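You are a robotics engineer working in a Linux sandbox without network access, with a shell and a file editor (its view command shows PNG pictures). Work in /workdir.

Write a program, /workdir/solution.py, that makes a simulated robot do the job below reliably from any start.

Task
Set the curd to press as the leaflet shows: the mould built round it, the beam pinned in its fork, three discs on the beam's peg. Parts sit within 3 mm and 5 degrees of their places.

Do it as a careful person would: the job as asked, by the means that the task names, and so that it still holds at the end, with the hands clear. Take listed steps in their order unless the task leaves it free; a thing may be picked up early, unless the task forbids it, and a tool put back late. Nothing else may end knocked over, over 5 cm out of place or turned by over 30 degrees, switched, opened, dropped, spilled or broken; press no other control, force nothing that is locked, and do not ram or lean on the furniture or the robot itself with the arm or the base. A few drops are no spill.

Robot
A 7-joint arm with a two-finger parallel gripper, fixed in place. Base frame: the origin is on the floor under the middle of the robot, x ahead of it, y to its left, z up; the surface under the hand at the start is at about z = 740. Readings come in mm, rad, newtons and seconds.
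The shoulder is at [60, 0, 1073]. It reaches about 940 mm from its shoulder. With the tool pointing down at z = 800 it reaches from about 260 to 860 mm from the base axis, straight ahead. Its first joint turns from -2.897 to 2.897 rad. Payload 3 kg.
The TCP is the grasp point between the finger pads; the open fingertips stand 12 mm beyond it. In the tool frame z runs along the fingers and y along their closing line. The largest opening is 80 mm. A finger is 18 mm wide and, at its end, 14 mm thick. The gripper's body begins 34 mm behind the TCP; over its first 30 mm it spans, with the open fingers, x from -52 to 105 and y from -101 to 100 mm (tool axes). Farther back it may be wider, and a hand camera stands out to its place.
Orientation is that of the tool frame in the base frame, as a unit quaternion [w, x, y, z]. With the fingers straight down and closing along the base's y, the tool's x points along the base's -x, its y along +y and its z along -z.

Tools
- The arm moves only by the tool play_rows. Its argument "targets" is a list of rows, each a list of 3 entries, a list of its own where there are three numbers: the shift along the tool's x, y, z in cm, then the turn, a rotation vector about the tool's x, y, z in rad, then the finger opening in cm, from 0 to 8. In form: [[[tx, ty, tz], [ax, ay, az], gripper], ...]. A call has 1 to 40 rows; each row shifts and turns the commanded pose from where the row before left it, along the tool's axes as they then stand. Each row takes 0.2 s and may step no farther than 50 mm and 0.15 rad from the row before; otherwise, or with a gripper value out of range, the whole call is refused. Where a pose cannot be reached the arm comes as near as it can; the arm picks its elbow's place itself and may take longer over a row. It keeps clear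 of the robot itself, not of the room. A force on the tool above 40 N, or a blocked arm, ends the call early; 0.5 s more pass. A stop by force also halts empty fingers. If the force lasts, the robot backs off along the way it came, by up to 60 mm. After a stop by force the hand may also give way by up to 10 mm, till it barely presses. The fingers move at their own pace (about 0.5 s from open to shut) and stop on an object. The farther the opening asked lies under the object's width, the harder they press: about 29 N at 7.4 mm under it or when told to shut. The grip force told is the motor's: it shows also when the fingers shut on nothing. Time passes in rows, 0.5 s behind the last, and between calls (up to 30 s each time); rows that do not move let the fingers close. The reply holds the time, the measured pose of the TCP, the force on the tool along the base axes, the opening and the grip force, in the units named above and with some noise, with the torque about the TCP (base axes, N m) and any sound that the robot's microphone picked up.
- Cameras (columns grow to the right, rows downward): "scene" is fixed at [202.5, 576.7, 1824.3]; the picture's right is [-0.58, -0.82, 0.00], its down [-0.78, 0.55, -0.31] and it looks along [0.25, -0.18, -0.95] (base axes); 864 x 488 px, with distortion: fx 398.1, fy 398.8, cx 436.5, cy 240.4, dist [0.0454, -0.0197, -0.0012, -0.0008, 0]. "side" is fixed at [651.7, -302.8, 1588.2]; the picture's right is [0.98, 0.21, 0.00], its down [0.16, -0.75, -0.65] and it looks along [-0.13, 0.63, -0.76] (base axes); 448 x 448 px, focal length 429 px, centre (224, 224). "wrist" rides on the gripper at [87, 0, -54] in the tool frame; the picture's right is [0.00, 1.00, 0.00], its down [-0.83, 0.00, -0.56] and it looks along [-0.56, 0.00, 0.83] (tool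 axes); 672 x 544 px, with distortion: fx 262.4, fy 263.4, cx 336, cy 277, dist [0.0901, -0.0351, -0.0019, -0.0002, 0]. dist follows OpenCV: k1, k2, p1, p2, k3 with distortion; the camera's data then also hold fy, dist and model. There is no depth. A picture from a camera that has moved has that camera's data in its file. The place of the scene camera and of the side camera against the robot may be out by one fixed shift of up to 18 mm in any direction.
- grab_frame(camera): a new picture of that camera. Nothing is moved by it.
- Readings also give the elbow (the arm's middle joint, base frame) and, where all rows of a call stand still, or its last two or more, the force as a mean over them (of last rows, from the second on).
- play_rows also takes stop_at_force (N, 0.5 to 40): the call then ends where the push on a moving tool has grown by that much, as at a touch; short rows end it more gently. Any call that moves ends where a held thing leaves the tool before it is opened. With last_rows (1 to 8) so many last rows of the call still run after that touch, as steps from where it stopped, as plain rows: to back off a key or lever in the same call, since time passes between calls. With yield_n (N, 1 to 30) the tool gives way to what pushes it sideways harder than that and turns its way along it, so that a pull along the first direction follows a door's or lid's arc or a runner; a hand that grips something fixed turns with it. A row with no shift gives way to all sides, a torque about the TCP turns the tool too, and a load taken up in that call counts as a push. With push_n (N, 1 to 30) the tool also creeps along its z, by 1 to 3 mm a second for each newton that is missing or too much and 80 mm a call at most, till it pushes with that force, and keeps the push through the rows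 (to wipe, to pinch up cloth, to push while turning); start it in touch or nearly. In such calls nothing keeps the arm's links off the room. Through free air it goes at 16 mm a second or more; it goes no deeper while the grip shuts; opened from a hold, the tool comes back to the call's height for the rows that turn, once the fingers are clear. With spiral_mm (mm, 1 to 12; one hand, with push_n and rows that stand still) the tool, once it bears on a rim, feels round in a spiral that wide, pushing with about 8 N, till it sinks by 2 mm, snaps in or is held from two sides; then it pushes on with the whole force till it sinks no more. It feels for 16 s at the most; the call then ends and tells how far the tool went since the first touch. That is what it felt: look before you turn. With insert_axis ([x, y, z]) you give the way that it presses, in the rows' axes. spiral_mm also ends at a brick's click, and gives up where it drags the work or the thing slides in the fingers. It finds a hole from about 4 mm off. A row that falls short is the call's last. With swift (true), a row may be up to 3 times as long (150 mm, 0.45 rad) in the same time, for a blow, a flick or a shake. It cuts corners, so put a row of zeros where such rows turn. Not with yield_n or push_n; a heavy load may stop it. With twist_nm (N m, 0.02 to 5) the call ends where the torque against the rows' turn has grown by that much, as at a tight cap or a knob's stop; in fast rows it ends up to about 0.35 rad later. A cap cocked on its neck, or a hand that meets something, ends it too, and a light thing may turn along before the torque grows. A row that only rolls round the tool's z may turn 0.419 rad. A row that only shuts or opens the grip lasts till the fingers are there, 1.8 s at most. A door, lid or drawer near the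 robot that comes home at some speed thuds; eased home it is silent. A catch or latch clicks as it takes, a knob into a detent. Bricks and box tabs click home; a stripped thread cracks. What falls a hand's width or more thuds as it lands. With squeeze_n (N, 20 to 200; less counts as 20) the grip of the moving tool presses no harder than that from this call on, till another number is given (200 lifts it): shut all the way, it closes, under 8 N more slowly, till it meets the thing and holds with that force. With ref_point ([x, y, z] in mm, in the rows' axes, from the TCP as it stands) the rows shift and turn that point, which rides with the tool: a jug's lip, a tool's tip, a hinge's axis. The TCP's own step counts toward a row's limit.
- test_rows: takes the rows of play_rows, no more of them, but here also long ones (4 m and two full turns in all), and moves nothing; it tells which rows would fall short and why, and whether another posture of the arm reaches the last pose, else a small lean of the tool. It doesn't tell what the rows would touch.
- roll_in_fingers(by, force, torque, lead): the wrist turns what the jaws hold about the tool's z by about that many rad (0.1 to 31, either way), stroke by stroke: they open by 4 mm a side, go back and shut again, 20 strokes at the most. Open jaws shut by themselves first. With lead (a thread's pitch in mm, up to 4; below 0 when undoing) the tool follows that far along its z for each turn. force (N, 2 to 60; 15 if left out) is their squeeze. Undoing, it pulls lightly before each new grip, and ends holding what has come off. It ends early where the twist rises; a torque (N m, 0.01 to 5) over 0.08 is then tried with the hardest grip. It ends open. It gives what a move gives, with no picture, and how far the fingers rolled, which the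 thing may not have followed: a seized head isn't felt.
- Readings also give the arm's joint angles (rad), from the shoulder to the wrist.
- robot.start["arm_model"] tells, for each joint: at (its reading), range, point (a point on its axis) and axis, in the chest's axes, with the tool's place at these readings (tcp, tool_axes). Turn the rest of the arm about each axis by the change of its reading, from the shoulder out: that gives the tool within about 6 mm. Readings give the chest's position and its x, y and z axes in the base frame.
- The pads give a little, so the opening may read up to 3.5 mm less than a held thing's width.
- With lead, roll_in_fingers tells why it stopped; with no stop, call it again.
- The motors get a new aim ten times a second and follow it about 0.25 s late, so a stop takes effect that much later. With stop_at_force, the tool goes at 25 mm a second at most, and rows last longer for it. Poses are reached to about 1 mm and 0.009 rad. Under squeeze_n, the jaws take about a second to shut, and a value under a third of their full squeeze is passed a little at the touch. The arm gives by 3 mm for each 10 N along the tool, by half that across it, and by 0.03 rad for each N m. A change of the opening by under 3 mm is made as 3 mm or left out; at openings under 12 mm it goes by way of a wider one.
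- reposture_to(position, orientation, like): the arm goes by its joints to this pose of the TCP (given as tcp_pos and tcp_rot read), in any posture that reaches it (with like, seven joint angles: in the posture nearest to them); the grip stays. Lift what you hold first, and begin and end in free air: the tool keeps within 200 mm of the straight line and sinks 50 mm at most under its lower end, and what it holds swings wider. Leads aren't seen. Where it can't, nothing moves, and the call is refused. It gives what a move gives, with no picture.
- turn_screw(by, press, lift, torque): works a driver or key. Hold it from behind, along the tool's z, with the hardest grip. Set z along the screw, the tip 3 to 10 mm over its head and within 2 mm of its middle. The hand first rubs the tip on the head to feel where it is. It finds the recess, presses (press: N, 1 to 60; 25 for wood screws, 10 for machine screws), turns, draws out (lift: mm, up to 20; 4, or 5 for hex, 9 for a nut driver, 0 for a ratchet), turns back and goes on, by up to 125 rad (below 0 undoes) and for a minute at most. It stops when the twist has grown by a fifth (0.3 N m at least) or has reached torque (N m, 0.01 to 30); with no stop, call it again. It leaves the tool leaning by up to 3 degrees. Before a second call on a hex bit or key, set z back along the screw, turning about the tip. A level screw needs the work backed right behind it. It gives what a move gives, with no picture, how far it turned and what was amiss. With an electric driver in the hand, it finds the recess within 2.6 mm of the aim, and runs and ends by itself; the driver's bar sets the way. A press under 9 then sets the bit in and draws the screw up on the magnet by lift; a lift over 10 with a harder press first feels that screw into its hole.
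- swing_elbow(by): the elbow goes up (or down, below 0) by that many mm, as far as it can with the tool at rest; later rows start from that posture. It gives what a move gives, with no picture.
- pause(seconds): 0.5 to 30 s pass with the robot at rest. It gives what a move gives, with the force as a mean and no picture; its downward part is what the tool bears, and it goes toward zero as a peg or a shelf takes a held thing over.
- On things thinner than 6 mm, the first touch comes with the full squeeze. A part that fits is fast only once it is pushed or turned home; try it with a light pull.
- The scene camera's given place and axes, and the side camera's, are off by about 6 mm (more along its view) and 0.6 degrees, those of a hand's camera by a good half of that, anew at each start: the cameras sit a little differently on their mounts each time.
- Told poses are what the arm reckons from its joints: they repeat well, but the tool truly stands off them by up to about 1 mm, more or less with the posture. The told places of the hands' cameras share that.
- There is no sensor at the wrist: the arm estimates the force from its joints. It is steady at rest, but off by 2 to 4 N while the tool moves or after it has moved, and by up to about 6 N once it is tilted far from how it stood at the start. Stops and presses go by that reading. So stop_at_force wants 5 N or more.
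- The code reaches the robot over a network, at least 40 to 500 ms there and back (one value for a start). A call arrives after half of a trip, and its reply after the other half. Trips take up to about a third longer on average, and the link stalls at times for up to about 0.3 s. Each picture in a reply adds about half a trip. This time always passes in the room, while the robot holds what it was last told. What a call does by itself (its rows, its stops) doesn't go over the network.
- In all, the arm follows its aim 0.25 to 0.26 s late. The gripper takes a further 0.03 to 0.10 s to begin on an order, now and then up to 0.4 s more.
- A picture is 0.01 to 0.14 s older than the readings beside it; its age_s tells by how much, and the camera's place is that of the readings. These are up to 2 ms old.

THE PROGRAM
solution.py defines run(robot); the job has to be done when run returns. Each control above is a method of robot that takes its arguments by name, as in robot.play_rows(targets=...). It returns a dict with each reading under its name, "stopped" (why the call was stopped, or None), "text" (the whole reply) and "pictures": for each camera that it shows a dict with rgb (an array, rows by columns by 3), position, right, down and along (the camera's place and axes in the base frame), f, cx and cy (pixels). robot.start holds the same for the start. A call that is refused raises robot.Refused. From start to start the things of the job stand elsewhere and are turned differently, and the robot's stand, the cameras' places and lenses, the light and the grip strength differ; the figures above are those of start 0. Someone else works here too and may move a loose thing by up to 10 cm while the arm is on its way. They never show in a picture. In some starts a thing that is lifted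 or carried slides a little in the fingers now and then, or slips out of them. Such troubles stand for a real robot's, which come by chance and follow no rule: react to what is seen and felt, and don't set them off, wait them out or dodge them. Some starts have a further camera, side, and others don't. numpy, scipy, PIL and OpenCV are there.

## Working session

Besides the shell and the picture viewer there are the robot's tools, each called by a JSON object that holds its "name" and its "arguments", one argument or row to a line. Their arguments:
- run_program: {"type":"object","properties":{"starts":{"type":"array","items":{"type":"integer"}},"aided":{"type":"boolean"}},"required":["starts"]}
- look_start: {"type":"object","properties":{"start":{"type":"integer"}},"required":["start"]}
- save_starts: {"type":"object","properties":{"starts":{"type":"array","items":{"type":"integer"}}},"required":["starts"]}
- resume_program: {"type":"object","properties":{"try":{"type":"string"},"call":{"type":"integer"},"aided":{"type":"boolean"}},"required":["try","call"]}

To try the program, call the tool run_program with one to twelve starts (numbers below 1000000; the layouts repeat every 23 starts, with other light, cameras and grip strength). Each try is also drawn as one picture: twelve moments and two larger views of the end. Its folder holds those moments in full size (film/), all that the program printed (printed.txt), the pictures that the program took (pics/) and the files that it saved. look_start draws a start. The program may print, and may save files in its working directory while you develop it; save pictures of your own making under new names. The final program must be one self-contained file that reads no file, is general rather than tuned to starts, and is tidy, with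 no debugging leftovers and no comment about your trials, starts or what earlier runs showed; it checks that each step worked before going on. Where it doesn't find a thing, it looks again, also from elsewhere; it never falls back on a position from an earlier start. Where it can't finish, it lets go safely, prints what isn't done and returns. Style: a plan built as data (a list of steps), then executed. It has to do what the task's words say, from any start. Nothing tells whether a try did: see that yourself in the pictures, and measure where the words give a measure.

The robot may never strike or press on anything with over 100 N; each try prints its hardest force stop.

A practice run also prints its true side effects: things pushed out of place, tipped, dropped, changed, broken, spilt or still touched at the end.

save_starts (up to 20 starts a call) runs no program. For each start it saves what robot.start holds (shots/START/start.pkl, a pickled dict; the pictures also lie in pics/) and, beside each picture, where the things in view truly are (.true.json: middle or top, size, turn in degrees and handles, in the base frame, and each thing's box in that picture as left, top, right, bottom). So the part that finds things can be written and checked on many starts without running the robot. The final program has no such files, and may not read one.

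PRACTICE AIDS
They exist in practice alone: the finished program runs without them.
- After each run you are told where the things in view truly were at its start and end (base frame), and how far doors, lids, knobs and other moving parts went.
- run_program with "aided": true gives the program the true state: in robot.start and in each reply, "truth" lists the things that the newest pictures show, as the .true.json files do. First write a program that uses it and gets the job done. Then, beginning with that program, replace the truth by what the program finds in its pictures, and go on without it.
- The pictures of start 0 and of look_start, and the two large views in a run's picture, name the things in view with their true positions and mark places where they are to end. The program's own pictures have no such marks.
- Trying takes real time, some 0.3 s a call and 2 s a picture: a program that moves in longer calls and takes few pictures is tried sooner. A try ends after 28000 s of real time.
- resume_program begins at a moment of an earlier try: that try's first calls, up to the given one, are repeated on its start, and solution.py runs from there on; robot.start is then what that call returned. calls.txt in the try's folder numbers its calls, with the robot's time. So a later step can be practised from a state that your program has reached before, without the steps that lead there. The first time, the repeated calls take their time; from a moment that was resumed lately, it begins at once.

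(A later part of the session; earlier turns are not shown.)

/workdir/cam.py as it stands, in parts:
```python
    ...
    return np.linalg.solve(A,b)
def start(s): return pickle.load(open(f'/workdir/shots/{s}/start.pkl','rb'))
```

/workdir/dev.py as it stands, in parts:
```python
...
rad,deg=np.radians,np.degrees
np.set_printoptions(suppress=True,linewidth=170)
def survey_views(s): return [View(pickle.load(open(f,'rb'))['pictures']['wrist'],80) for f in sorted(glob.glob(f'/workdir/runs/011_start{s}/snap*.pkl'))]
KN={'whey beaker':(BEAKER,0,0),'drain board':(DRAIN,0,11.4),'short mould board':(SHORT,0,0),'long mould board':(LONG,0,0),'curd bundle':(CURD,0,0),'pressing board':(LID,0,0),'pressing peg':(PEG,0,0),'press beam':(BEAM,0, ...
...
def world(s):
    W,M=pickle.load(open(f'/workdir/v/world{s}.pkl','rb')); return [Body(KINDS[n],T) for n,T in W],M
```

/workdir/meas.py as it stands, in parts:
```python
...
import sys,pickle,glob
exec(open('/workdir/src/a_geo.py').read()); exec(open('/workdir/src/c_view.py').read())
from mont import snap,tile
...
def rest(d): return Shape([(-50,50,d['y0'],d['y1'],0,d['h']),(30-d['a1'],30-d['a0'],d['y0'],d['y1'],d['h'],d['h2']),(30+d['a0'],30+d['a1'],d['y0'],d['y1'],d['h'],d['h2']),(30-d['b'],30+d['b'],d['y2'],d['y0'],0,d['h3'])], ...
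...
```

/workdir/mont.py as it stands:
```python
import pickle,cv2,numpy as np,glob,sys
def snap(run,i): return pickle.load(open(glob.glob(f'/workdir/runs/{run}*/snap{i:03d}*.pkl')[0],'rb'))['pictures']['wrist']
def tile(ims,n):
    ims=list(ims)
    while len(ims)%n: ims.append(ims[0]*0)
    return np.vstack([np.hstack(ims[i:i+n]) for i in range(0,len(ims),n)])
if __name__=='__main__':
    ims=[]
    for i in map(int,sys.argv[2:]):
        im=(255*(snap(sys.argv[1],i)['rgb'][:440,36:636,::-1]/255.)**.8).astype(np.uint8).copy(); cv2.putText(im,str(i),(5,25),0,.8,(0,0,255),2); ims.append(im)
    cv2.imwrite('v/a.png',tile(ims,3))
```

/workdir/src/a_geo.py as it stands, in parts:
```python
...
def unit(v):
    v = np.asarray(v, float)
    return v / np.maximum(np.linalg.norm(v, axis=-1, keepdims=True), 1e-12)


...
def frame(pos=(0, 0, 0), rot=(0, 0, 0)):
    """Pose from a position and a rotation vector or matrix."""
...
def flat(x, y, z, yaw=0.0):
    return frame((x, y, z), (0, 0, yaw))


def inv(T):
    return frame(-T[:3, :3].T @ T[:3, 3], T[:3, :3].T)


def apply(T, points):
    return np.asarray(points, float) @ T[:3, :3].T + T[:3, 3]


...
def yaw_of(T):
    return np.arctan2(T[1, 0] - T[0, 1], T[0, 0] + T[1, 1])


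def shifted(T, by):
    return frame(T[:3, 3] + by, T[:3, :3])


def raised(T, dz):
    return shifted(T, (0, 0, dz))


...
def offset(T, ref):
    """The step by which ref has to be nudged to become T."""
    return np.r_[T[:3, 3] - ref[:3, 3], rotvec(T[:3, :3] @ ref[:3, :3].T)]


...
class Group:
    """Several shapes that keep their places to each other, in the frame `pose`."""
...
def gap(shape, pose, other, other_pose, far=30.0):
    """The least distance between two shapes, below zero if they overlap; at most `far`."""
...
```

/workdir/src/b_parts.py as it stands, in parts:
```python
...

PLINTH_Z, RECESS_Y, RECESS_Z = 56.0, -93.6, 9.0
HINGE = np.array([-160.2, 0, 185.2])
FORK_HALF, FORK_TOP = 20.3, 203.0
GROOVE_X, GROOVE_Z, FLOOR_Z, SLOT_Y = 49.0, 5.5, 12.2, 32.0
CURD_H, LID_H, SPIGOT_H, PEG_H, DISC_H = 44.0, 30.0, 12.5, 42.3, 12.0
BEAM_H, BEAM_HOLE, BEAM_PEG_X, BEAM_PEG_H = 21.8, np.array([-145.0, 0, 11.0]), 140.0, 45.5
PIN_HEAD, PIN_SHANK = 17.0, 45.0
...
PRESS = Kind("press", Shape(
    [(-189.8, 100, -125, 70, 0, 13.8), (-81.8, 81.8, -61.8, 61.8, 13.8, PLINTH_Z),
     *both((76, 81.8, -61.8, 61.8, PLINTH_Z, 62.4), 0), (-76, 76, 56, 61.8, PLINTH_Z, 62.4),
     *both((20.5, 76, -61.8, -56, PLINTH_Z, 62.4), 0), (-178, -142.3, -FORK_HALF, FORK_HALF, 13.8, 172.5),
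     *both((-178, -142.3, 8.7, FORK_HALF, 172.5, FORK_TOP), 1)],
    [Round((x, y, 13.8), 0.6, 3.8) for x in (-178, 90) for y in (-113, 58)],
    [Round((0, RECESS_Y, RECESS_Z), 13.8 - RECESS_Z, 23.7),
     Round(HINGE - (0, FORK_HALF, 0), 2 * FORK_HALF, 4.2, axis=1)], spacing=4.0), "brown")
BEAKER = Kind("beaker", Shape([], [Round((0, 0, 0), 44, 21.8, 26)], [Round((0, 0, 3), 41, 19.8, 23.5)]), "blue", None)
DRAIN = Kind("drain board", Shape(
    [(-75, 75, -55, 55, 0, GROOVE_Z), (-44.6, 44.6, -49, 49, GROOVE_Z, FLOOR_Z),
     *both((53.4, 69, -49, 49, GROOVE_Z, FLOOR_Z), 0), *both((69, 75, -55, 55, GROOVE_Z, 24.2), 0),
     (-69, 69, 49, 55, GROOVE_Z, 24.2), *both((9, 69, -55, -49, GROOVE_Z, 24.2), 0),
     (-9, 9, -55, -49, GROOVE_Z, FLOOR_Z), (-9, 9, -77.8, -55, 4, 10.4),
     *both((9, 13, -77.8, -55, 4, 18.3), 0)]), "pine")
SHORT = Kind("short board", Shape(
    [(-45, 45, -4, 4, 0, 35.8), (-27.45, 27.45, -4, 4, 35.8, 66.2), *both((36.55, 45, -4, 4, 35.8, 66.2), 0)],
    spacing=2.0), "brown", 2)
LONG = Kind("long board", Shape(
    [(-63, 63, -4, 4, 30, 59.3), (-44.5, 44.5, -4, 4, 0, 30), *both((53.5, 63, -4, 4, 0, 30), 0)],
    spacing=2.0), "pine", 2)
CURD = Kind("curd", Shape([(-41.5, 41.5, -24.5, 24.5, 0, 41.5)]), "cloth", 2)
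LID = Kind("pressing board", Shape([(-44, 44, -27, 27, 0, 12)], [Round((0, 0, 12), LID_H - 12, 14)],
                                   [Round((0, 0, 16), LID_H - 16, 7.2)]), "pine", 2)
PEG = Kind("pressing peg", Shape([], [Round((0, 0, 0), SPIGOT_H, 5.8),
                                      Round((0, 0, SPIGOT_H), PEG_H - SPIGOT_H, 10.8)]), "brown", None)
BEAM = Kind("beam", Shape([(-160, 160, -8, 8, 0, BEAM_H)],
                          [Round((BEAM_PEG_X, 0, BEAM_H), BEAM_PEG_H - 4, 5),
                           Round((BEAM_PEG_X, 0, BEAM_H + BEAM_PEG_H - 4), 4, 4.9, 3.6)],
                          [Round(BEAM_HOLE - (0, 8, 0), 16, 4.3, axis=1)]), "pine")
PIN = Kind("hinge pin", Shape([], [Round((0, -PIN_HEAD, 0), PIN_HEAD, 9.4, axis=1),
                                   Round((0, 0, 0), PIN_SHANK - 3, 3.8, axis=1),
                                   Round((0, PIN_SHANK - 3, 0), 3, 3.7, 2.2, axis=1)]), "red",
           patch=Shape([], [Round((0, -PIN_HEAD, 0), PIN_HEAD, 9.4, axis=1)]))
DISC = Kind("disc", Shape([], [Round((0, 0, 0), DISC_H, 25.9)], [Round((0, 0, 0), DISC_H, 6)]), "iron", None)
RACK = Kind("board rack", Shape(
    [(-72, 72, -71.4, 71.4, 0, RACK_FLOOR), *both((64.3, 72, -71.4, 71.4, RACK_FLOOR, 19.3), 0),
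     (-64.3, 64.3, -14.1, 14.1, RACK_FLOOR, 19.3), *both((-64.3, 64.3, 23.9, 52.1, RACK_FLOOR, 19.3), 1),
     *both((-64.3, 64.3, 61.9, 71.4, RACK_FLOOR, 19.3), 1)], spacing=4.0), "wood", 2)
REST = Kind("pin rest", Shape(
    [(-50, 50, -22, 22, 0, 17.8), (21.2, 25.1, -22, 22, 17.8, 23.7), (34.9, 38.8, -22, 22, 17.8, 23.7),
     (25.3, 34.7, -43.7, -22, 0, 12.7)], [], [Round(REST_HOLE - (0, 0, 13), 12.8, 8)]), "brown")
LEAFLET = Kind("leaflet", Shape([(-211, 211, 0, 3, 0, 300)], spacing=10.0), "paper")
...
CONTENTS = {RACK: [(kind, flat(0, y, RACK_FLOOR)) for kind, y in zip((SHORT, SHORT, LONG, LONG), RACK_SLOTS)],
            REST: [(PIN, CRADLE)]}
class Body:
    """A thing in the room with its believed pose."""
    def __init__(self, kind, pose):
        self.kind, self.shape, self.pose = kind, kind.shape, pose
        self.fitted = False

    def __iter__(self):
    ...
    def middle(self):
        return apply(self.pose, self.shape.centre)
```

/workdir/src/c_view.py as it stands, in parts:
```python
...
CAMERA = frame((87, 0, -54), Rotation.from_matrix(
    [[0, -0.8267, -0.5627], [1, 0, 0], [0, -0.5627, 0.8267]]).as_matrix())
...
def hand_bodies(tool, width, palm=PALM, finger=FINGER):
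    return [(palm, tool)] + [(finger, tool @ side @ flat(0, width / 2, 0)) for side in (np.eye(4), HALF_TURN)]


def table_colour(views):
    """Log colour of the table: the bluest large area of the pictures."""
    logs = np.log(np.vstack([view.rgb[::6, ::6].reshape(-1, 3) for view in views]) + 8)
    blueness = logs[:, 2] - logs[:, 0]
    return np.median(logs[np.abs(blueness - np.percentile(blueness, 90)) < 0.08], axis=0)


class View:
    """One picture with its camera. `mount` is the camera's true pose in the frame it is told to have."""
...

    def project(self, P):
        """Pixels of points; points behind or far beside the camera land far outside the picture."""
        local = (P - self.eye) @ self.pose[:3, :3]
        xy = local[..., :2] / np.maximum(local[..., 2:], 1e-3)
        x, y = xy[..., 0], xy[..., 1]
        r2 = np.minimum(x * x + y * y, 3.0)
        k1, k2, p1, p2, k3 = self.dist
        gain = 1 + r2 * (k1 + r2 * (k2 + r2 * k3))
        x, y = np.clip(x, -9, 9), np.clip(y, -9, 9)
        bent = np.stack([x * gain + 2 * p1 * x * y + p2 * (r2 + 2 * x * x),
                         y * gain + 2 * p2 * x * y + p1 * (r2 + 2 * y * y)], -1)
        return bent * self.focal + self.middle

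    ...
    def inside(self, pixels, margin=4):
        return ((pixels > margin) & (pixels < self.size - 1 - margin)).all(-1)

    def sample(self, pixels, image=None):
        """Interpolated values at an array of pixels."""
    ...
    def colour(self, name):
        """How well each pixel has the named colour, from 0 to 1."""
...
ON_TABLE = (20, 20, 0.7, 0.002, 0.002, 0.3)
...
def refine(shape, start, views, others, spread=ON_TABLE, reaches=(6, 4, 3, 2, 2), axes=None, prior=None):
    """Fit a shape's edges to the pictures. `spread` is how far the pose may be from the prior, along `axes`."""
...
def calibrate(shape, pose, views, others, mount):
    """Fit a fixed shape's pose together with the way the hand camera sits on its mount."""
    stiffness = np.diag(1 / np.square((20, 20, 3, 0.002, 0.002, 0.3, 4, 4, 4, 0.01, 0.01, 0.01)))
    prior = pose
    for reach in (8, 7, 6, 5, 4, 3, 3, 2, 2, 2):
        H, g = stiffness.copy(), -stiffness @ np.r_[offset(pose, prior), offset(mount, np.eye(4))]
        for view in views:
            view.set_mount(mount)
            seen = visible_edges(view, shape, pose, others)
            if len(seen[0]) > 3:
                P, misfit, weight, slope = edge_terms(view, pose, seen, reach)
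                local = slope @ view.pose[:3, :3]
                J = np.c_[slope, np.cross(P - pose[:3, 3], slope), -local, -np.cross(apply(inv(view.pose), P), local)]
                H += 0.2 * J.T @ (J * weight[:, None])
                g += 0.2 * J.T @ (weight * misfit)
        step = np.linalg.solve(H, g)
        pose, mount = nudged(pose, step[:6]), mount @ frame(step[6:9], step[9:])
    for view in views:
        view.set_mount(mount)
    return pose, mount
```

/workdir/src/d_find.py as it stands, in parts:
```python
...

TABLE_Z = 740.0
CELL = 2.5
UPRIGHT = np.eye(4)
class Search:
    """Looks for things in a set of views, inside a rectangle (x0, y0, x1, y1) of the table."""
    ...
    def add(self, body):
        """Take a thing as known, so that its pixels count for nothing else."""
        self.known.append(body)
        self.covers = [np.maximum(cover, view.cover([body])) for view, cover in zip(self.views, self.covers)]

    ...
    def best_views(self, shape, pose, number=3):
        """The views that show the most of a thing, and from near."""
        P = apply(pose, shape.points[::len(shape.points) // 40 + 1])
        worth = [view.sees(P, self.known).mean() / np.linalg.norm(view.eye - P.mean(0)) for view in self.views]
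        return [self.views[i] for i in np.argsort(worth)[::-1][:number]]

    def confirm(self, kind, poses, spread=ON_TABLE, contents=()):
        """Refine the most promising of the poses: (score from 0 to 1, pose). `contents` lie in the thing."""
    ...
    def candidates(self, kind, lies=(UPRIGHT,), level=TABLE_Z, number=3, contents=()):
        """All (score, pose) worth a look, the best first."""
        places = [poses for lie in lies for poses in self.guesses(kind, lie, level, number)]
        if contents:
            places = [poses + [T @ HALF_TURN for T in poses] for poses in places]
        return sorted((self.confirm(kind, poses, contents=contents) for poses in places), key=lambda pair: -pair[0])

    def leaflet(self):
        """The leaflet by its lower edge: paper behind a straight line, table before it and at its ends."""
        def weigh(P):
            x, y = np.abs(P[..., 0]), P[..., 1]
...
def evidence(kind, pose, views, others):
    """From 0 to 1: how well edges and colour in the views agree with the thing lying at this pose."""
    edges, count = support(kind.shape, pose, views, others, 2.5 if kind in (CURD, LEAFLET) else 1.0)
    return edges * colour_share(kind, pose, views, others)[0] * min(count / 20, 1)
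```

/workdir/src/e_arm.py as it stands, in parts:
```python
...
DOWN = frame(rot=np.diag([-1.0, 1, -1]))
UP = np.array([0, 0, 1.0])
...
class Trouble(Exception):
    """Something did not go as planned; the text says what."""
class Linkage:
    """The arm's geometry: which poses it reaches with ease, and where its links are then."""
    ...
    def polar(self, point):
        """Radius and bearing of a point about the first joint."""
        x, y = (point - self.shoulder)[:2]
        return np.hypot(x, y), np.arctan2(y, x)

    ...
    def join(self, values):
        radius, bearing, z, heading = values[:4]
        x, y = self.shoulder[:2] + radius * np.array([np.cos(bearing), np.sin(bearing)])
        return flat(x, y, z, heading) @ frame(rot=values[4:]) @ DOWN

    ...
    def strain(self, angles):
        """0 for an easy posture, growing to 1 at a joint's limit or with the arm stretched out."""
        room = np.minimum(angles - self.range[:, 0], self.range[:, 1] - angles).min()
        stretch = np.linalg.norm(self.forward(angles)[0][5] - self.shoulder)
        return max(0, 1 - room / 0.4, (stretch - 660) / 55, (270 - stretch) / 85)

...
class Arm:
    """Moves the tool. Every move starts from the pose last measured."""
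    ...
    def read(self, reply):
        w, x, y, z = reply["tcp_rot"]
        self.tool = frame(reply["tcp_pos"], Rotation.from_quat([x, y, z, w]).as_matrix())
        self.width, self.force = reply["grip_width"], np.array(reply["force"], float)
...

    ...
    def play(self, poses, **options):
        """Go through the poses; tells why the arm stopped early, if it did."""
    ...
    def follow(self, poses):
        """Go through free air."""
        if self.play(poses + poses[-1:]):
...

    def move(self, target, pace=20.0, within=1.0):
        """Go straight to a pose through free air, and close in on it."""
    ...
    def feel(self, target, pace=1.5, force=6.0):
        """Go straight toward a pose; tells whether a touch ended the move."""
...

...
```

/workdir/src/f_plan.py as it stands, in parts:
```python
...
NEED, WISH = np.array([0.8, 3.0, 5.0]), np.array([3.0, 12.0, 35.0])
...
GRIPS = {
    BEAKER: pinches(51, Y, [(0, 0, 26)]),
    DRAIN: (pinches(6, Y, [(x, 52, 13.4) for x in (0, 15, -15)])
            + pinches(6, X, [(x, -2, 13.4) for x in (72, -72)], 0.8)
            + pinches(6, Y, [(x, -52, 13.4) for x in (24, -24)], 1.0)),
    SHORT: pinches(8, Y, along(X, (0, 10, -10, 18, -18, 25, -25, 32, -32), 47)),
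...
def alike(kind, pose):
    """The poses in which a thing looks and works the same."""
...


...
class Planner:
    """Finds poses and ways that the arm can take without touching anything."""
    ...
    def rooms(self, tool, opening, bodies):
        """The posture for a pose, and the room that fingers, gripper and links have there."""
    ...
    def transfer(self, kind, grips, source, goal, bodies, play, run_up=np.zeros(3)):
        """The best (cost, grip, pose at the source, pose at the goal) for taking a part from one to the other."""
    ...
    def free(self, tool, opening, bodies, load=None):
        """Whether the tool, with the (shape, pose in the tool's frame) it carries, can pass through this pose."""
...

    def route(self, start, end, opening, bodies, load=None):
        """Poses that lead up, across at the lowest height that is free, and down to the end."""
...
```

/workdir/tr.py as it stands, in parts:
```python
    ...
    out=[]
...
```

View /workdir/v/a.png

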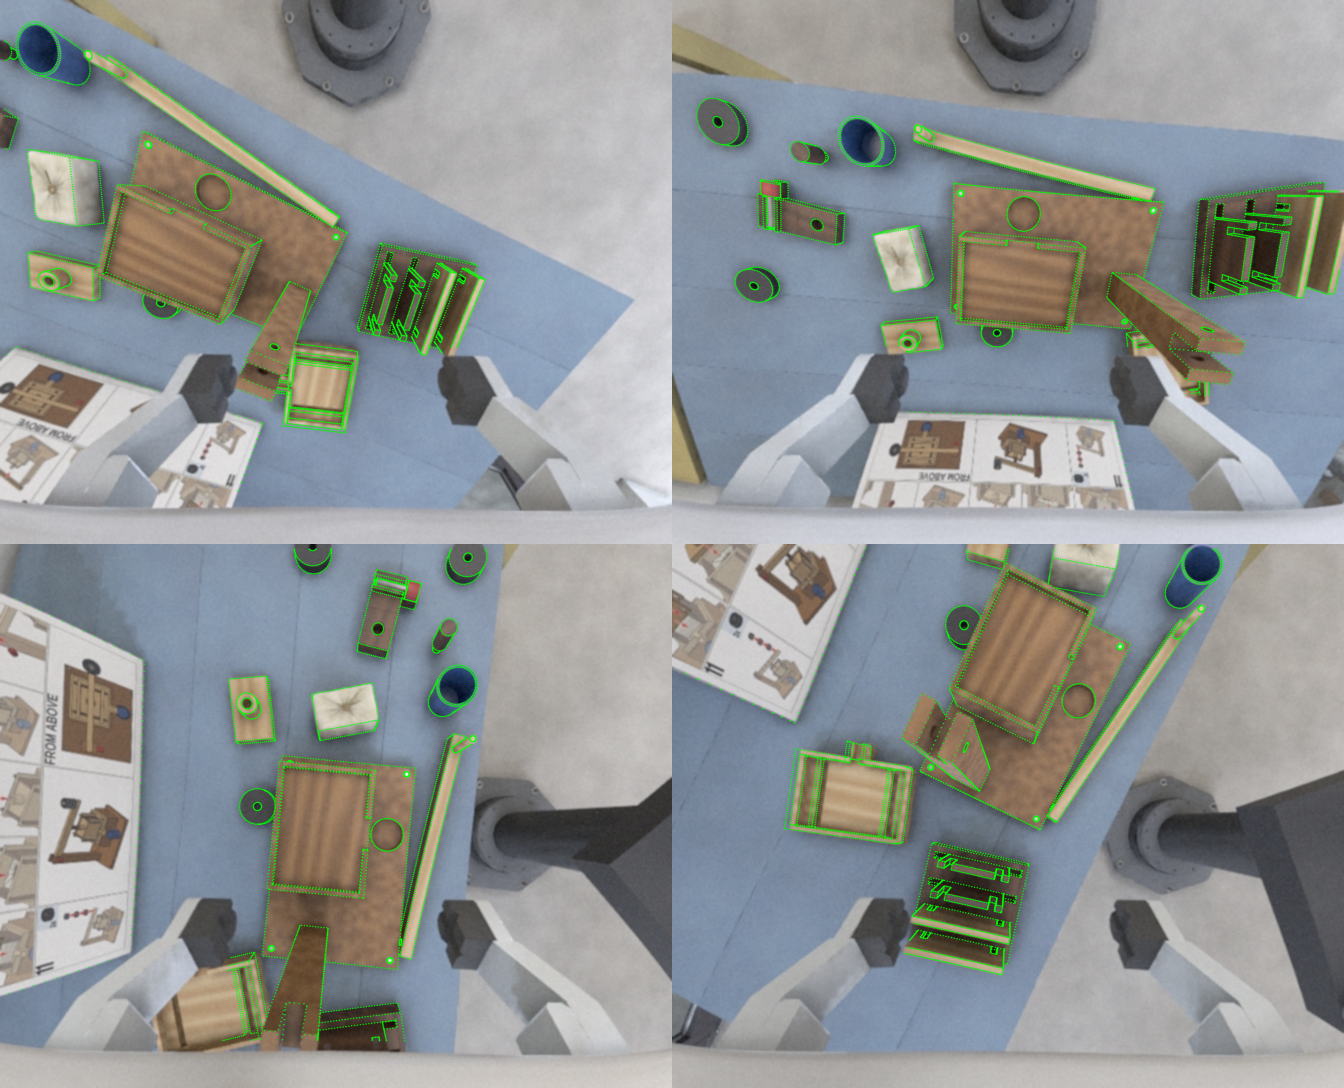

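```bash
cd /workdir; python3 - <<'E'
p='src/b_parts.py'; s=open(p).read()
s=s.replace('axis=1)], spacing=4.0), "brown")','axis=1)], spacing=4.0), "wood")')
s=s.replace('''        self.fitted = False
''','''        self.built = kind is PRESS
''')
open(p,'w').write(s)
p='src/c_view.py'; s=open(p).read()
s=s.replace('(20, 20, 3, 0.002, 0.002, 0.3, 4, 4, 4, 0.01, 0.01, 0.01)','(20, 20, 0.15, 0.001, 0.001, 0.3, 3, 3, 3, 0.01, 0.01, 0.01)')
s=s.replace('''    prior = pose
    for reach in (8,''','''    prior = flat(*pose[:2, 3], TABLE_Z, yaw_of(pose))
    for reach in (8,''')
s=s.replace('''    def project(self, P):
''','''    def correct(self, skew):
        """Move the camera and the hand from where they were told to be to where they are."""
        self.pose, self.tool = skew @ self.pose, skew @ self.tool
        self.eye, self.hand = self.pose[:3, 3], [(shape, skew @ T) for shape, T in self.hand]

    def project(self, P):
''')
open(p,'w').write(s)
p='src/d_find.py'; s=open(p).read()
s=s.replace('TABLE_Z = 740.0\n','')
s=s.replace('''        return sorted((self.confirm(kind, poses, contents=contents) for poses in places), key=lambda pair: -pair[0])
''','''        return sorted((self.confirm(kind, poses, contents=contents) for poses in places), key=lambda pair: -pair[0])

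    def polish(self, kind, pose):
        return best_fit(kind, pose, self.best_views(kind.shape, pose), self.known)
''')
s=s.rstrip('\n')+'''


def best_fit(kind, pose, views, others, spread=ON_TABLE, axes=None, step=6.0):
    """(evidence, pose) of the best fit from the pose and, unless that is plainly right, from beside it."""
    best = (-1.0, pose)
    for dx, dy in ((0, 0), (1, 0), (-1, 0), (0, 1), (0, -1), (1, 1), (-1, 1), (1, -1), (-1, -1)):
        fit = refine(kind.shape, pose @ flat(dx * step, dy * step, 0), views, others, spread, axes=axes, prior=pose)
        score = evidence(kind, fit, views, others)
        if score > best[0] + 0.02:
            best = (score, fit)
        if best[0] > 0.85:
            break
    return best


'''
open(p,'w').write(s)
p='src/b_parts.py'; s=open(p).read()
s=s.replace('PLINTH_Z, RECESS_Y','TABLE_Z = 740.0\nPLINTH_Z, RECESS_Y',1)
open(p,'w').write(s)
E
cat > src/g_room.py <<'E'
# ---------------------------------------------------------------- what is where

KIT = ((BEAM, 1), (DRAIN, 1), (RACK, 1), (REST, 1), (LID, 1), (CURD, 1), (BEAKER, 1), (DISC, 3), (PEG, 1))
FOUND = {CURD: 0.6, BEAKER: 0.3, DISC: 0.55, BEAM: 0.52}
ANCHOR = (1.0, 1.0, 0.7, 0.003, 0.003, 0.003)


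def found(kind, score):
    return score > FOUND.get(kind, 0.42)


def camera_over(point, heading, tilt, distance):
    """The tool pose from which the camera looks at a point, tilted from straight down toward `heading`."""
    camera = flat(*point, heading) @ frame(rot=-tilt * Y) @ DOWN @ flat(0, 0, -distance, np.pi / 2)
    return camera @ inv(CAMERA)


class Room:
    """The things on the table as the hand camera has shown them, and the arm's way among them."""

    def __init__(self, robot):
        self.robot, self.arm = robot, Arm(robot)
        self.planner = Planner(self.arm.linkage)
        self.bodies, self.mount, self.table = [], np.eye(4), None
        self.held, self.in_hand, self.skew = None, np.eye(4), np.eye(4)

    def others(self, *bodies):
        return [body for body in self.bodies if body not in bodies]

    def built(self, kind):
        return [body for body in self.bodies if body.built and body.kind is kind]

    def travel(self, target):
        load = self.held and (self.held.shape, self.in_hand)
        self.arm.follow(self.planner.route(self.arm.tool, target, self.arm.opening, self.others(self.held), load))
        self.arm.move(target, within=2.0)

    def look(self):
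        picture = self.robot.grab_frame(camera="wrist")["pictures"]["wrist"]
        view = View(picture, self.arm.width, self.mount, self.table)
        self.arm.tool = view.tool
        if self.held:
            self.held.pose = view.tool @ self.in_hand
        return view

    def anchor(self, view, *without):
        """Correct a view by the press and what is built on it, so that all views of them agree."""
        press, parts = self.built(PRESS)[0].pose, [body for body in self.others(*without) if body.built]
        seen = refine(Group(parts, press), press, [view], self.others(*parts), ANCHOR, (4, 3, 2, 2))
        self.skew = press @ inv(seen)
        view.correct(self.skew)
        if self.held:
            self.held.pose = view.tool @ self.in_hand
        return view

    def look_at(self, point, turns, distance):
        """Pictures of a point from as many sides as there are turns (rad), where the arm can get there."""
        bearing, views = self.arm.linkage.polar(point)[1], []
        for turn in turns:
            poses = (camera_over(point, bearing + turn, tilt, distance + more)
                     for more in (0, 40, 80, 140) for tilt in (0.45, 0.2, 0.7, 0.0, -0.25, 0.9))
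            pose = next((T for T in poses if self.planner.free(T, self.arm.opening, self.bodies)), None)
            if pose is not None:
                self.travel(pose)
                views.append(self.look())
        return views

    def table_bearings(self):
        """The first and last bearing under which the fixed camera shows table within reach."""
        view = View(self.robot.start["pictures"]["scene"])
        view.table = table_colour([view])
        bearings = np.radians(np.arange(-150, 151, 2))
        pixels = view.project(np.array([[self.arm.linkage.join(np.r_[r, bearing, TABLE_Z, 0, 0, 0, 0])[:3, 3]
                                         for r in range(250, 860, 20)] for bearing in bearings]))
        shown = bearings[((view.sample(pixels, view.colour("table")) > 0.5) & view.inside(pixels)).sum(1) > 2]
        return (shown[0], shown[-1]) if len(shown) > 20 else (bearings[30], bearings[-30])

    def sweep(self, stops):
        """Pictures of the whole table from high above it: out along it, and back with the camera turned."""
        first, last = self.table_bearings()
        bearings = np.linspace(first + 0.2, last - 0.2, stops)
        if self.arm.linkage.polar(self.arm.tool[:3, 3])[1] > bearings.mean():
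            bearings = bearings[::-1]
        views = []
        for radius, turn, tilt, order in ((645, 0, 0.3, 1), (620, np.pi / 2, 0, -1)):
            for bearing in bearings[::order]:
                point = self.arm.linkage.join(np.r_[radius, bearing, TABLE_Z, 0, 0, 0, 0])[:3, 3]
                self.travel(camera_over(point, bearing + turn, tilt, 400 / np.cos(tilt)))
                views.append(self.look())
        return views

    def search(self, views, centre=None, reach=0):
        eyes = np.array([view.eye[:2] for view in views])
        low, high = (eyes.min(0) - 450, eyes.max(0) + 450) if centre is None else (centre - reach, centre + reach)
        return Search(views, (*low[:2], *high[:2]), self.bodies)

    def survey(self):
        """Find the press, learn from it how the camera sits on the hand, and find the rest."""
        self.arm.grip(80)
        views = []
        for stops in (5, 8):
            views += self.sweep(stops)
            self.table = table_colour(views)
            for view in views:
                view.table = self.table
            for _, pose in self.search(views).candidates(PRESS, number=2):
                pose, self.mount = calibrate(PRESS.shape, pose, views, [], np.eye(4))
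                if evidence(PRESS, pose, views, []) > 0.6:
                    self.bodies.append(Body(PRESS, pose))
                    return self.take_stock(views)
        raise Trouble("the press is not to be seen")

    def take_stock(self, views):
        press = self.bodies[0]
        self.bodies += [Body(LEAFLET, pose) for score, pose in self.search(views).leaflet()[:1] if score > 0.55]
        views += self.look_at(apply(press.pose, (-40, -20, PLINTH_Z)), (2.9, 1.5, 0, -1.3), 270)
        search = self.search(views)
        missing = [kind for kind, count in KIT for _ in range(count - self.gather(search, kind, count))]
        press.pose, self.mount = calibrate(PRESS.shape, press.pose, views, self.others(press), self.mount)
        for kind in missing:
            self.find(kind)

    def gather(self, search, kind, count=1, lies=(UPRIGHT,), level=TABLE_Z):
        """Add up to `count` things of a kind, with what they hold, to the known ones; tells how many."""
        contents, taken = CONTENTS.get(kind, ()), 0
        for score, pose in search.candidates(kind, lies, level, count + 2, contents):
            if not contents and score > 0.25:
                score, pose = search.polish(kind, pose)
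            if taken < count and found(kind, score):
                taken += 1
                for body in [Body(kind, pose)] + [Body(member, pose @ T) for member, T in contents]:
                    self.bodies.append(body)
                    search.add(body)
        return taken

    def find(self, kind, near=None):
        """Look for a thing round the place where it was, and then all over the table."""
        self.arm.grip(80)
        if near is not None:
            point = np.r_[near[:2], TABLE_Z]
            if self.gather(self.search(self.look_at(point, (0, 1.5, -1.2), 340), point, 150 + kind.shape.radius), kind):
                return
        if not self.gather(self.search(self.sweep(7)), kind):
            raise Trouble(f"the {kind.name} is not to be seen")


E
cat > src/h_job.py <<'E'
# ---------------------------------------------------------------- the job


def level(pose, z=None):
    return flat(*pose[:2, 3], pose[2, 3] if z is None else z, yaw_of(pose))


def on(kind, *place):
    """A place in the frame of the first built thing of a kind."""
    return lambda room: level(room.built(kind)[0].pose) @ flat(*place)


def across_boards(y):
    """A place on the drain board's floor, on the line between the two short boards' points at `y`."""
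    def place(room):
        drain = level(room.built(DRAIN)[0].pose)
        ends = sorted((apply(inv(drain), body.pose[:3, 3]) + y * Y for body in room.built(SHORT)), key=lambda p: p[0])
        middle, (dx, dy, _) = np.mean(ends, 0), ends[1] - ends[0]
        return drain @ flat(*middle[:2], FLOOR_Z, np.arctan2(dy, dx))
    return place


def in_mould(room):
    return raised(across_boards(0)(room), CURD_H)


def in_fork(room):
    return level(room.built(PRESS)[0].pose) @ frame(HINGE - BEAM_HOLE)


def on_beam(count):
    return lambda room: room.built(BEAM)[0].pose @ flat(BEAM_PEG_X, 0, BEAM_H + count * DISC_H)


class Step:
    """Take a part of a kind to its place. It goes in along `way` (its own axes) and meets a rim at each of
    `gates` (mm before its place). The fingers open by `play` mm on each side of it."""

    def __init__(self, text, kind, place, gates, way=-UP, play=5.0, force=6.0, squeeze=200):
        self.text, self.kind, self.place, self.gates, self.way = text, kind, place, gates, way
        self.play, self.force, self.squeeze = play, force, squeeze


PLAN = [
    Step("beaker into its recess", BEAKER, on(PRESS, 0, RECESS_Y, RECESS_Z), [5], squeeze=20),
    Step("drain board onto the plinth", DRAIN, on(PRESS, 0, 0, PLINTH_Z), [6.5]),
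    Step("short board into the groove by the post", SHORT, on(DRAIN, -GROOVE_X, 0, GROOVE_Z, np.pi / 2), [19, 7]),
    Step("short board into the other groove", SHORT, on(DRAIN, GROOVE_X, 0, GROOVE_Z, np.pi / 2), [19, 7]),
    Step("curd between the boards", CURD, across_boards(0), [60], squeeze=20),
    Step("long board onto the far slots", LONG, across_boards(SLOT_Y), [60, 30]),
    Step("long board onto the near slots", LONG, across_boards(-SLOT_Y), [60, 30]),
    Step("pressing board onto the curd", LID, in_mould, [16]),
    Step("pressing peg into its socket", PEG, on(LID, 0, 0, LID_H - SPIGOT_H), [12.5]),
    Step("beam into the fork", BEAM, in_fork, [30]),
    Step("hinge pin through fork and beam", PIN, on(PRESS, *HINGE - FORK_HALF * Y), [PIN_SHANK], way=Y, force=12),
    *(Step(f"disc {i + 1} onto the beam's peg", DISC, on_beam(i), [BEAM_PEG_H - i * DISC_H]) for i in range(3)),
]
IN_HAND = (3.0, 0.7, 3.0, 0.01, 0.08, 0.01)
IN_PLACE = (2.0, 2.0, 1.5, 0.02, 0.02, 0.03)


class Job:
    """Carries out steps."""

    def __init__(self, robot):
        self.room = Room(robot)
        self.arm, self.planner = self.room.arm, self.room.planner

    def choose(self, step):
        """The part, the grip, and the part's poses at its source and its goal that suit the arm best."""
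        room, goal, options = self.room, step.place(self.room), []
        run_up = -goal[:3, :3] @ step.way * step.gates[0] * (step.way[2] == 0)
        for body in room.bodies:
            if body.kind is step.kind and not body.built:
                options.append((*self.planner.transfer(body.kind, GRIPS[body.kind], body.pose, goal,
                                                       room.others(body), step.play, run_up), body))
        cost, grip, source, goal, body = min(options, key=lambda option: option[0])
        if grip is None:
            raise Trouble(f"there is no way to grip the {step.kind.name}")
        body.pose = source
        return body, grip, inv(step.place(room)) @ goal

    def measure(self, body, views):
        """Fit a loose part anew; tells whether it is still there."""
        score, pose = best_fit(body.kind, body.pose, views, self.room.others(body), step=4.0)
        if score > 0.35:
            body.pose = pose
        return score > 0.35

    def take(self, step, body, grip):
        """Look at the part from above, go down beside it, grip it and lift it."""
        room, arm, views = self.room, self.arm, []
        top = apply(body.pose, body.kind.patch.points)[:, 2].max()
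        over = max(top + 22 - (body.pose @ grip.pose)[2, 3], 20) if body.kind is not BEAM else 30
        room.travel(raised(body.pose @ grip.pose, over + 60))
        for height in (over + 60, over):
            arm.move(raised(body.pose @ grip.pose, height))
            views.append(room.look())
            if not self.measure(body, views):
                return False
            arm.grip(grip.width + 2 * step.play + 10 * (height > over))
        target = body.pose @ grip.pose
        arm.move(raised(target, over - 6), within=0.7)
        if arm.feel(target, pace=3.0) and arm.tool[2, 3] > target[2, 3] + 3:
            raise Trouble(f"the fingers touched something beside the {body.kind.name}")
        arm.grip(0, squeeze_n=step.squeeze)
        if not grip.width - 5 < arm.width < grip.width + 3:
            raise Trouble(f"the fingers did not get the {body.kind.name}")
        room.held, room.in_hand = body, inv(arm.tool) @ body.pose
        arm.move(raised(arm.tool, 30), pace=8, within=2)
        return True

    def check_hand(self, view):
        """See how the part sits between the fingers."""
        room, body = self.room, self.room.held
        score, body.pose = best_fit(body.kind, body.pose, [view], room.others(body), IN_HAND, view.tool, 3.0)
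        room.in_hand = inv(view.tool) @ body.pose
        return score

    def tool_for(self, pose):
        """The pose to tell the arm so that the held part comes to `pose`."""
        return inv(self.room.skew) @ pose @ inv(self.room.in_hand)

    def set_down(self, step, turn):
        """Bring the held part before its place, line it up by sight, and feel it in."""
        room, arm = self.room, self.arm
        goal = step.place(room) @ turn
        way = goal[:3, :3] @ step.way
        room.skew = np.eye(4)
        hover = self.tool_for(shifted(goal, -way * (step.gates[0] + 12)))
        room.travel(raised(hover, 15))
        for distance in (12, 6):
            arm.move(self.tool_for(shifted(goal, -way * (step.gates[0] + distance))))
            self.check_hand(room.anchor(room.look()))
        target = self.tool_for(goal)
        for gate, stop in zip(step.gates, [*step.gates[1:], -5]):
            self.pass_gate(step, target, way, gate, stop + 3)

    def pass_gate(self, step, target, way, gate, stop):
        arm = self.arm
        arm.feel(shifted(target, -way * (gate + 1.5)), 1.0, step.force)
        if arm.feel(shifted(target, -way * stop), 1.0, step.force) and (target - arm.tool)[:3, 3] @ way > max(stop, 2.5):
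            arm.play([arm.tool] * 3, push_n=8, spiral_mm=3, insert_axis=(way @ arm.tool[:3, :3]).tolist())
            if arm.feel(shifted(arm.tool, way * ((target - arm.tool)[:3, 3] @ way - stop)), 1.0, step.force):
                if (target - arm.tool)[:3, 3] @ way > max(stop, 2.5):
                    raise Trouble(f"the {step.kind.name} does not go in")

    def let_go(self, step):
        room, arm, body = self.room, self.arm, self.room.held
        body.pose = room.skew @ arm.tool @ room.in_hand
        arm.grip(arm.width + 2 * step.play + 2)
        room.held = None
        arm.move(raised(arm.tool, 45), pace=6, within=2)
        arm.grip(80)

    def inspect(self, step, body, turn):
        """Measure the part where it has been left; tells whether that is its place."""
        room = self.room
        views = [room.look(), *room.look_at(body.middle, (1.5,), 170)]
        views = [room.anchor(view, body) for view in views]
        score, body.pose = best_fit(body.kind, body.pose, views, room.others(body), IN_PLACE, step=3.0)
        body.built = True
        return score, offset(inv(step.place(room) @ turn) @ body.pose, np.eye(4))

    def perform(self, step):
        for _ in range(4):
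            body, grip, turn = self.choose(step)
            if self.take(step, body, grip):
                self.set_down(step, turn)
                self.let_go(step)
                self.inspect(step, body, turn)
                return
            self.room.bodies.remove(body)
            self.room.find(body.kind, body.middle)
        raise Trouble(f"the {step.kind.name} could not be taken")


def run(robot):
    job = Job(robot)
    job.room.survey()
    for step in PLAN:
        job.perform(step)
E
cat > t_plan.py <<'E'
from dev import *
class FakeRobot:
    def __init__(s,i): s.start=pickle.load(open(f'/workdir/shots/{i}/start.pkl','rb'))
for s in map(int,sys.argv[1:]):
    J=Job(FakeRobot(s)); R=J.room; R.bodies,M=world(s); out=[]; t0=time.time()
    for b in R.bodies:
        if b.kind is not LEAFLET: b.pose=level(b.pose,b.pose[2,3]-R.bodies[0].pose[2,3]+740 if b.kind in(SHORT,LONG,PIN) else 740) if b.kind is not PRESS else b.pose
    R.bodies[0].pose=level(R.bodies[0].pose,740)
    for st in PLAN:
        try:
            b,g,turn=J.choose(st); goal=st.place(R)@turn; tool=b.pose@g.pose
            c1=J.planner.cost(tool,g.width+10,R.bodies); c2=J.planner.cost(goal@g.pose,g.width+10,R.others(b))
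            lean=deg(np.arctan2(g.pose[2,0],-g.pose[2,2]))
            way=goal[:3,:3]@st.way
            r=J.planner.route(raised(tool,30),raised(shifted(goal,-way*(st.gates[0]+12)),15)@g.pose,g.width,R.others(b),(b.shape,inv(g.pose)))
            out.append('%s %d/%.1f/%.1f z%d'%(b.kind.name[:5]+b.kind.name[-1],round(lean),c1,c2,max(T[2,3] for T in r)-740))
        except Trouble as e:
            out.append('**'+str(e)); b=[b for b in R.bodies if b.kind is st.kind and not b.built][0]; goal=st.place(R)
        b.pose=goal; b.built=True
    print(s,'%.0fs'%(time.time()-t0),' | '.join(out),flush=True)
E
python3 - <<'E'
exec(open('/workdir/dev.py').read())
T=camera_over(np.array([600,0,740.]),0,.3,400); print((T@CAMERA).round(3),T.round(3))
E
export OMP_NUM_THREADS=1 OPENBLAS_NUM_THREADS=1; (python3 t_plan.py 0 1 2 3 4 5 > /tmp/o1 2>&1 &  python3 t_plan.py 6 7 8 9 10 11 > /tmp/o2 2>&1; wait); cat /tmp/o1 /tmp/o2
```

```text
[[  -0.       0.955    0.296  481.792]
 [   1.       0.       0.       0.   ]
 [  -0.       0.296   -0.955 1122.135]
 [   0.       0.       0.       1.   ]] [[  -0.956   -0.      -0.293  549.131]
 [  -0.       1.      -0.       0.   ]
 [   0.293   -0.      -0.956 1044.996]
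 [   0.       0.       0.       1.   ]]
0 16s beaker 0/0.0/0.0 z119 | draind 24/2.6/0.1 z257 | shortd -24/0.0/0.3 z289 | shortd 0/0.0/0.0 z286 | curdd 0/1.8/0.2 z181 | long d 0/0.0/0.1 z293 | long d 0/0.0/0.1 z293 | pressd -24/0.2/0.3 z187 | pressg 12/1.2/0.0 z204 | **there is no way to grip the beam | hingen 0/0.0/0.0 z284 | discc 35/0.4/0.3 z285 | discc 0/0.4/0.0 z282 | discc 45/1.9/0.1 z285
1 16s beaker 24/0.6/0.0 z201 | draind 12/1.4/0.2 z256 | shortd 35/0.0/0.2 z289 | shortd 12/0.0/0.0 z288 | curdd 0/0.1/0.2 z181 | long d 0/0.0/0.1 z293 | long d 0/0.1/0.1 z293 | pressd 0/0.0/0.0 z184 | pressg -12/0.2/0.0 z204 | beamm 12/0.8/0.1 z247 | hingen 0/0.0/0.0 z264 | discc 35/0.5/0.3 z285 | discc -12/0.4/0.0 z284 | discc 45/1.2/0.0 z285
2 15s beaker 0/0.0/0.0 z119 | draind 24/3.2/0.5 z257 | shortd 24/0.0/0.3 z289 | shortd 0/0.0/0.0 z286 | **there is no way to grip the curd | long d 0/0.0/0.1 z293 | long d 0/0.0/0.1 z293 | pressd 0/0.1/0.0 z184 | pressg 0/0.0/0.0 z203 | **there is no way to grip the beam | hingen 0/0.0/0.0 z284 | discc 35/0.5/0.3 z285 | discc 0/0.4/0.0 z282 | discc 12/0.4/0.0 z284
3 15s beaker 0/0.0/0.0 z119 | draind 12/1.7/0.1 z256 | shortd 35/0.0/0.2 z289 | shortd 0/0.0/0.0 z286 | **there is no way to grip the curd | long d 0/0.0/0.1 z293 | long d 0/0.0/0.1 z293 | pressd 0/0.0/0.0 z184 | pressg 12/0.0/0.0 z204 | beamm 12/0.0/0.1 z247 | hingen 0/0.3/0.0 z284 | discc 35/0.4/0.3 z285 | discc 24/0.5/0.0 z285 | discc 45/0.5/0.0 z285
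4 13s beaker 0/0.0/0.0 z119 | draind 24/2.2/0.1 z257 | shortd 24/0.0/0.3 z289 | shortd 0/0.0/0.0 z286 | curdd 0/0.0/0.2 z181 | long d 0/0.0/0.1 z293 | long d 0/0.0/0.1 z293 | pressd 0/0.0/0.0 z184 | pressg 0/0.0/0.0 z203 | beamm 12/0.1/0.1 z247 | hingen 0/0.0/0.0 z284 | discc 35/0.5/0.3 z285 | discc 0/0.4/0.0 z282 | discc 45/2.6/0.0 z285
5 16s beaker -12/0.0/0.0 z120 | draind 24/2.2/0.1 z257 | shortd -24/0.0/0.3 z289 | shortd 0/0.0/0.0 z286 | **there is no way to grip the curd | long d 0/0.0/0.1 z293 | long d 0/0.0/0.1 z293 | **there is no way to grip the pressing board | pressg -12/0.0/0.0 z204 | beamm 24/0.7/0.1 z249 | hingen 0/0.0/0.0 z284 | discc 35/0.4/0.3 z285 | discc -12/0.4/0.0 z284 | **there is no way to grip the disc
6 17s beaker -12/2.7/0.0 z120 | **there is no way to grip the drain board | shortd -24/0.1/0.3 z289 | shortd 0/0.0/0.0 z286 | curdd 0/0.2/0.2 z181 | long d 0/0.0/0.1 z293 | long d -12/0.1/0.1 z295 | pressd 35/0.6/0.2 z247 | pressg 12/0.9/0.0 z204 | **there is no way to grip the beam | hingen 0/0.0/0.0 z284 | discc 35/0.4/0.3 z285 | discc 0/0.4/0.0 z282 | discc -12/0.4/0.0 z284
7 14s beaker 0/0.0/0.0 z119 | draind 24/4.9/0.1 z257 | shortd -24/0.0/0.3 z289 | shortd 0/0.0/0.0 z286 | **there is no way to grip the curd | long d 0/0.0/0.1 z293 | long d 0/0.0/0.1 z293 | pressd -12/0.0/0.0 z186 | pressg 0/0.0/0.0 z203 | **there is no way to grip the beam | hingen 0/0.0/0.0 z264 | discc 35/0.4/0.3 z285 | discc -12/0.4/0.0 z284 | **there is no way to grip the disc
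8 16s beaker -12/0.0/0.0 z120 | draind 12/3.2/0.1 z256 | shortd 24/0.0/0.3 z289 | shortd 0/0.0/0.0 z286 | **there is no way to grip the curd | long d 0/0.0/0.1 z293 | long d 0/0.0/0.1 z293 | pressd 35/1.2/0.4 z227 | pressg 0/0.0/0.0 z203 | beamm 12/0.1/0.1 z247 | hingen 0/0.0/0.0 z284 | discc 35/0.4/0.3 z285 | discc 0/0.4/0.0 z282 | discc 24/0.4/0.0 z285
9 15s beaker 0/0.0/0.0 z119 | draind -12/1.3/0.1 z256 | shortd 35/0.0/0.2 z289 | shortd 0/0.0/0.0 z286 | curdd -12/1.3/1.5 z182 | long d 0/0.0/0.1 z293 | long d 0/0.0/0.1 z293 | pressd 0/0.0/0.0 z184 | pressg 0/0.0/0.0 z203 | beamm 24/0.3/0.1 z249 | hingen 0/0.0/0.0 z284 | discc 35/0.4/0.3 z285 | discc 0/0.4/0.0 z282 | discc 35/0.5/0.0 z285
10 16s beaker 0/0.0/0.0 z119 | draind 45/5.9/0.2 z258 | shortd -24/0.0/0.3 z289 | shortd 0/0.0/0.0 z286 | **there is no way to grip the curd | long d -12/0.0/0.1 z295 | long d -24/0.1/0.1 z296 | **there is no way to grip the pressing board | pressg -12/0.4/0.0 z204 | beamm 12/0.3/0.1 z247 | hingen 0/0.0/0.0 z284 | discc 35/0.4/0.3 z285 | discc 0/0.4/0.0 z282 | discc 0/0.4/0.0 z282
11 16s beaker 0/0.0/0.0 z119 | **there is no way to grip the drain board | shortd -24/0.0/0.3 z289 | shortd 0/0.0/0.0 z286 | curdd 0/0.5/0.2 z181 | long d 0/0.0/0.1 z293 | long d -12/0.0/0.1 z295 | pressd 0/0.0/0.0 z184 | pressg -24/0.1/0.0 z206 | **there is no way to grip the beam | hingen 0/0.0/0.0 z264 | discc 35/0.5/0.3 z285 | discc -12/0.7/0.0 z284 | discc 45/0.5/0.0 z285
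```

```bash
cd /workdir; cat > /tmp/q.py <<'E'
import sys; sys.path.insert(0,'/workdir')
from dev import *
cases=[(2,CURD),(3,CURD),(5,CURD),(7,CURD),(8,CURD),(10,CURD),(0,BEAM),(2,BEAM),(6,BEAM),(7,BEAM),(11,BEAM),(5,LID),(10,LID),(5,DISC),(7,DISC),(6,DRAIN),(11,DRAIN)]
ims=[]
for s,k in cases:
    W,M=world(s); L=Linkage(pickle.load(open(f'shots/{s}/start.pkl','rb'))); Pl=Planner(L); P=W[0].pose
    for b in W:
        if b.kind is not LEAFLET: b.pose[2,3]+=740-P[2,3] if b.kind in(SHORT,LONG,PIN) else 740-b.pose[2,3]
    for b in W:
        if b.kind is not k: continue
        best=None
        for g in GRIPS[k]:
            for T in alike(k,b.pose)[::2 if k.round else 1]:
                tool=T@g.pose; q,r=Pl.rooms(tool,g.width+10,W)
                if q is None: continue
                m=(r-NEED).min()
                if best is None or m>best[0]: best=(m,g,tool,r,L.strain(q))
        if best is None: print(s,k.name,'unreachable',L.polar(b.middle)); continue
        m,g,tool,r,st=best
        if k is DISC and m>1: continue
        who=[(o.kind.name,i,round(gap(sh,T,*o),1)) for o in W for i,(sh,T) in enumerate(hand_bodies(tool,g.width+10)) if gap(sh,T,*o)<NEED[1 if i==0 else 0]+.5]
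        print(s,k.name,'inB',apply(inv(P),b.middle)[:2].round(),'yaw %.0f'%deg(yaw_of(inv(P)@b.pose)),'r %.0f'%L.polar(b.middle)[0],'rooms',r.round(1),'strain %.2f'%st,'lean %.0f'%deg(np.arctan2(g.pose[2,0],-g.pose[2,2])),who)
    im=np.full((260,400,3),255,np.uint8)
    for b in W:
        Q=apply(inv(P)@b.pose,b.shape.points)
        for x,y,z in Q: cv2.circle(im,(int(200+x*.42),int(170-y*.42)),0,(0,0,255) if b.kind is k else (0,0,0))
    sh=apply(inv(P),L.shoulder); d=unit(sh[:2]); cv2.line(im,(200,170),(int(200+d[0]*90),int(170-d[1]*90)),(255,0,0))
    cv2.putText(im,f'{s} {k.name}',(3,14),0,.5,(0,0,255)); ims.append(im)
cv2.imwrite('v/a.png',tile(ims[:16],4))
E
export OMP_NUM_THREADS=1; python3 /tmp/q.py
```

```text
2 curd inB [-70. 115.] yaw -171 r 728 rooms [-2.6 -4.1 20.6] strain 0.00 lean 12 [('press', 0, np.float64(-4.1)), ('press', 2, np.float64(-2.6))]
3 curd inB [ -0. 128.] yaw -172 r 621 rooms [ 5.5 -2.4 48.9] strain 0.00 lean 0 [('press', 0, np.float64(-2.4))]
5 curd inB [322.  61.] yaw 146 r 810 rooms [ 5.5 10.9 52.8] strain 1.06 lean 24 []
7 curd inB [166. -15.] yaw 105 r 631 rooms [ 5.5 -1.4 43.9] strain 0.54 lean 35 [('press', 0, np.float64(-1.4))]
8 curd inB [139.  -0.] yaw 98 r 592 rooms [-1.4 -2.5 55.4] strain 0.00 lean 0 [('press', 0, np.float64(-2.5)), ('press', 1, np.float64(-1.4))]
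10 curd inB [-108.  139.] yaw 121 r 857 rooms [  5.5   0.6 -28.8] strain 0.86 lean 24 [('press', 0, np.float64(0.6))]
0 beam inB [ -52. -153.] yaw -7 r 484 rooms [-4.5 -1.3 48.6] strain 0.00 lean 35 [('press', 0, np.float64(-1.3)), ('press', 2, np.float64(-4.5)), ('beam', 0, np.float64(1.9))]
2 beam inB [ -96. -146.] yaw 1 r 491 rooms [-6.  -1.5 49. ] strain 0.00 lean 35 [('press', 0, np.float64(-1.5)), ('press', 1, np.float64(-6.0)), ('beam', 0, np.float64(1.9))]
6 beam inB [  41. -164.] yaw 2 r 474 rooms [ 3.   2.3 23. ] strain 0.00 lean 24 [('press', 0, np.float64(2.3))]
7 beam inB [ -10. -155.] yaw -8 r 489 rooms [ 3.  -0.6 23.1] strain 0.00 lean 24 [('press', 0, np.float64(-0.6))]
11 beam inB [ -33. -150.] yaw -1 r 461 rooms [-3.  -6.4 49. ] strain 0.00 lean 35 [('press', 0, np.float64(-6.4)), ('press', 2, np.float64(-3.0)), ('beam', 0, np.float64(1.9))]
5 pressing board inB [126. 167.] yaw -152 r 863 rooms [ 5.  22.  56.9] strain 0.97 lean 24 []
10 pressing board inB [ 52. 142.] yaw 84 r 832 rooms [ 5.  16.9 55.7] strain 0.96 lean 12 []
5 disc inB [-59.  98.] yaw 45 r 791 rooms [-10.4 -16.6  -6.6] strain 0.00 lean -24 [('press', 0, np.float64(-16.6)), ('press', 2, np.float64(-10.4))]
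6 drain board inB [-306.  151.] yaw -19 r 872 rooms [ 1.2 -8.1 -5.8] strain 1.03 lean -35 [('drain board', 0, np.float64(-8.1)), ('drain board', 2, np.float64(1.2))]
11 drain board inB [-236.  152.] yaw 57 r 818 rooms [ 1.2 14.4  5.4] strain 0.92 lean 0 [('drain board', 2, np.float64(1.2))]
```

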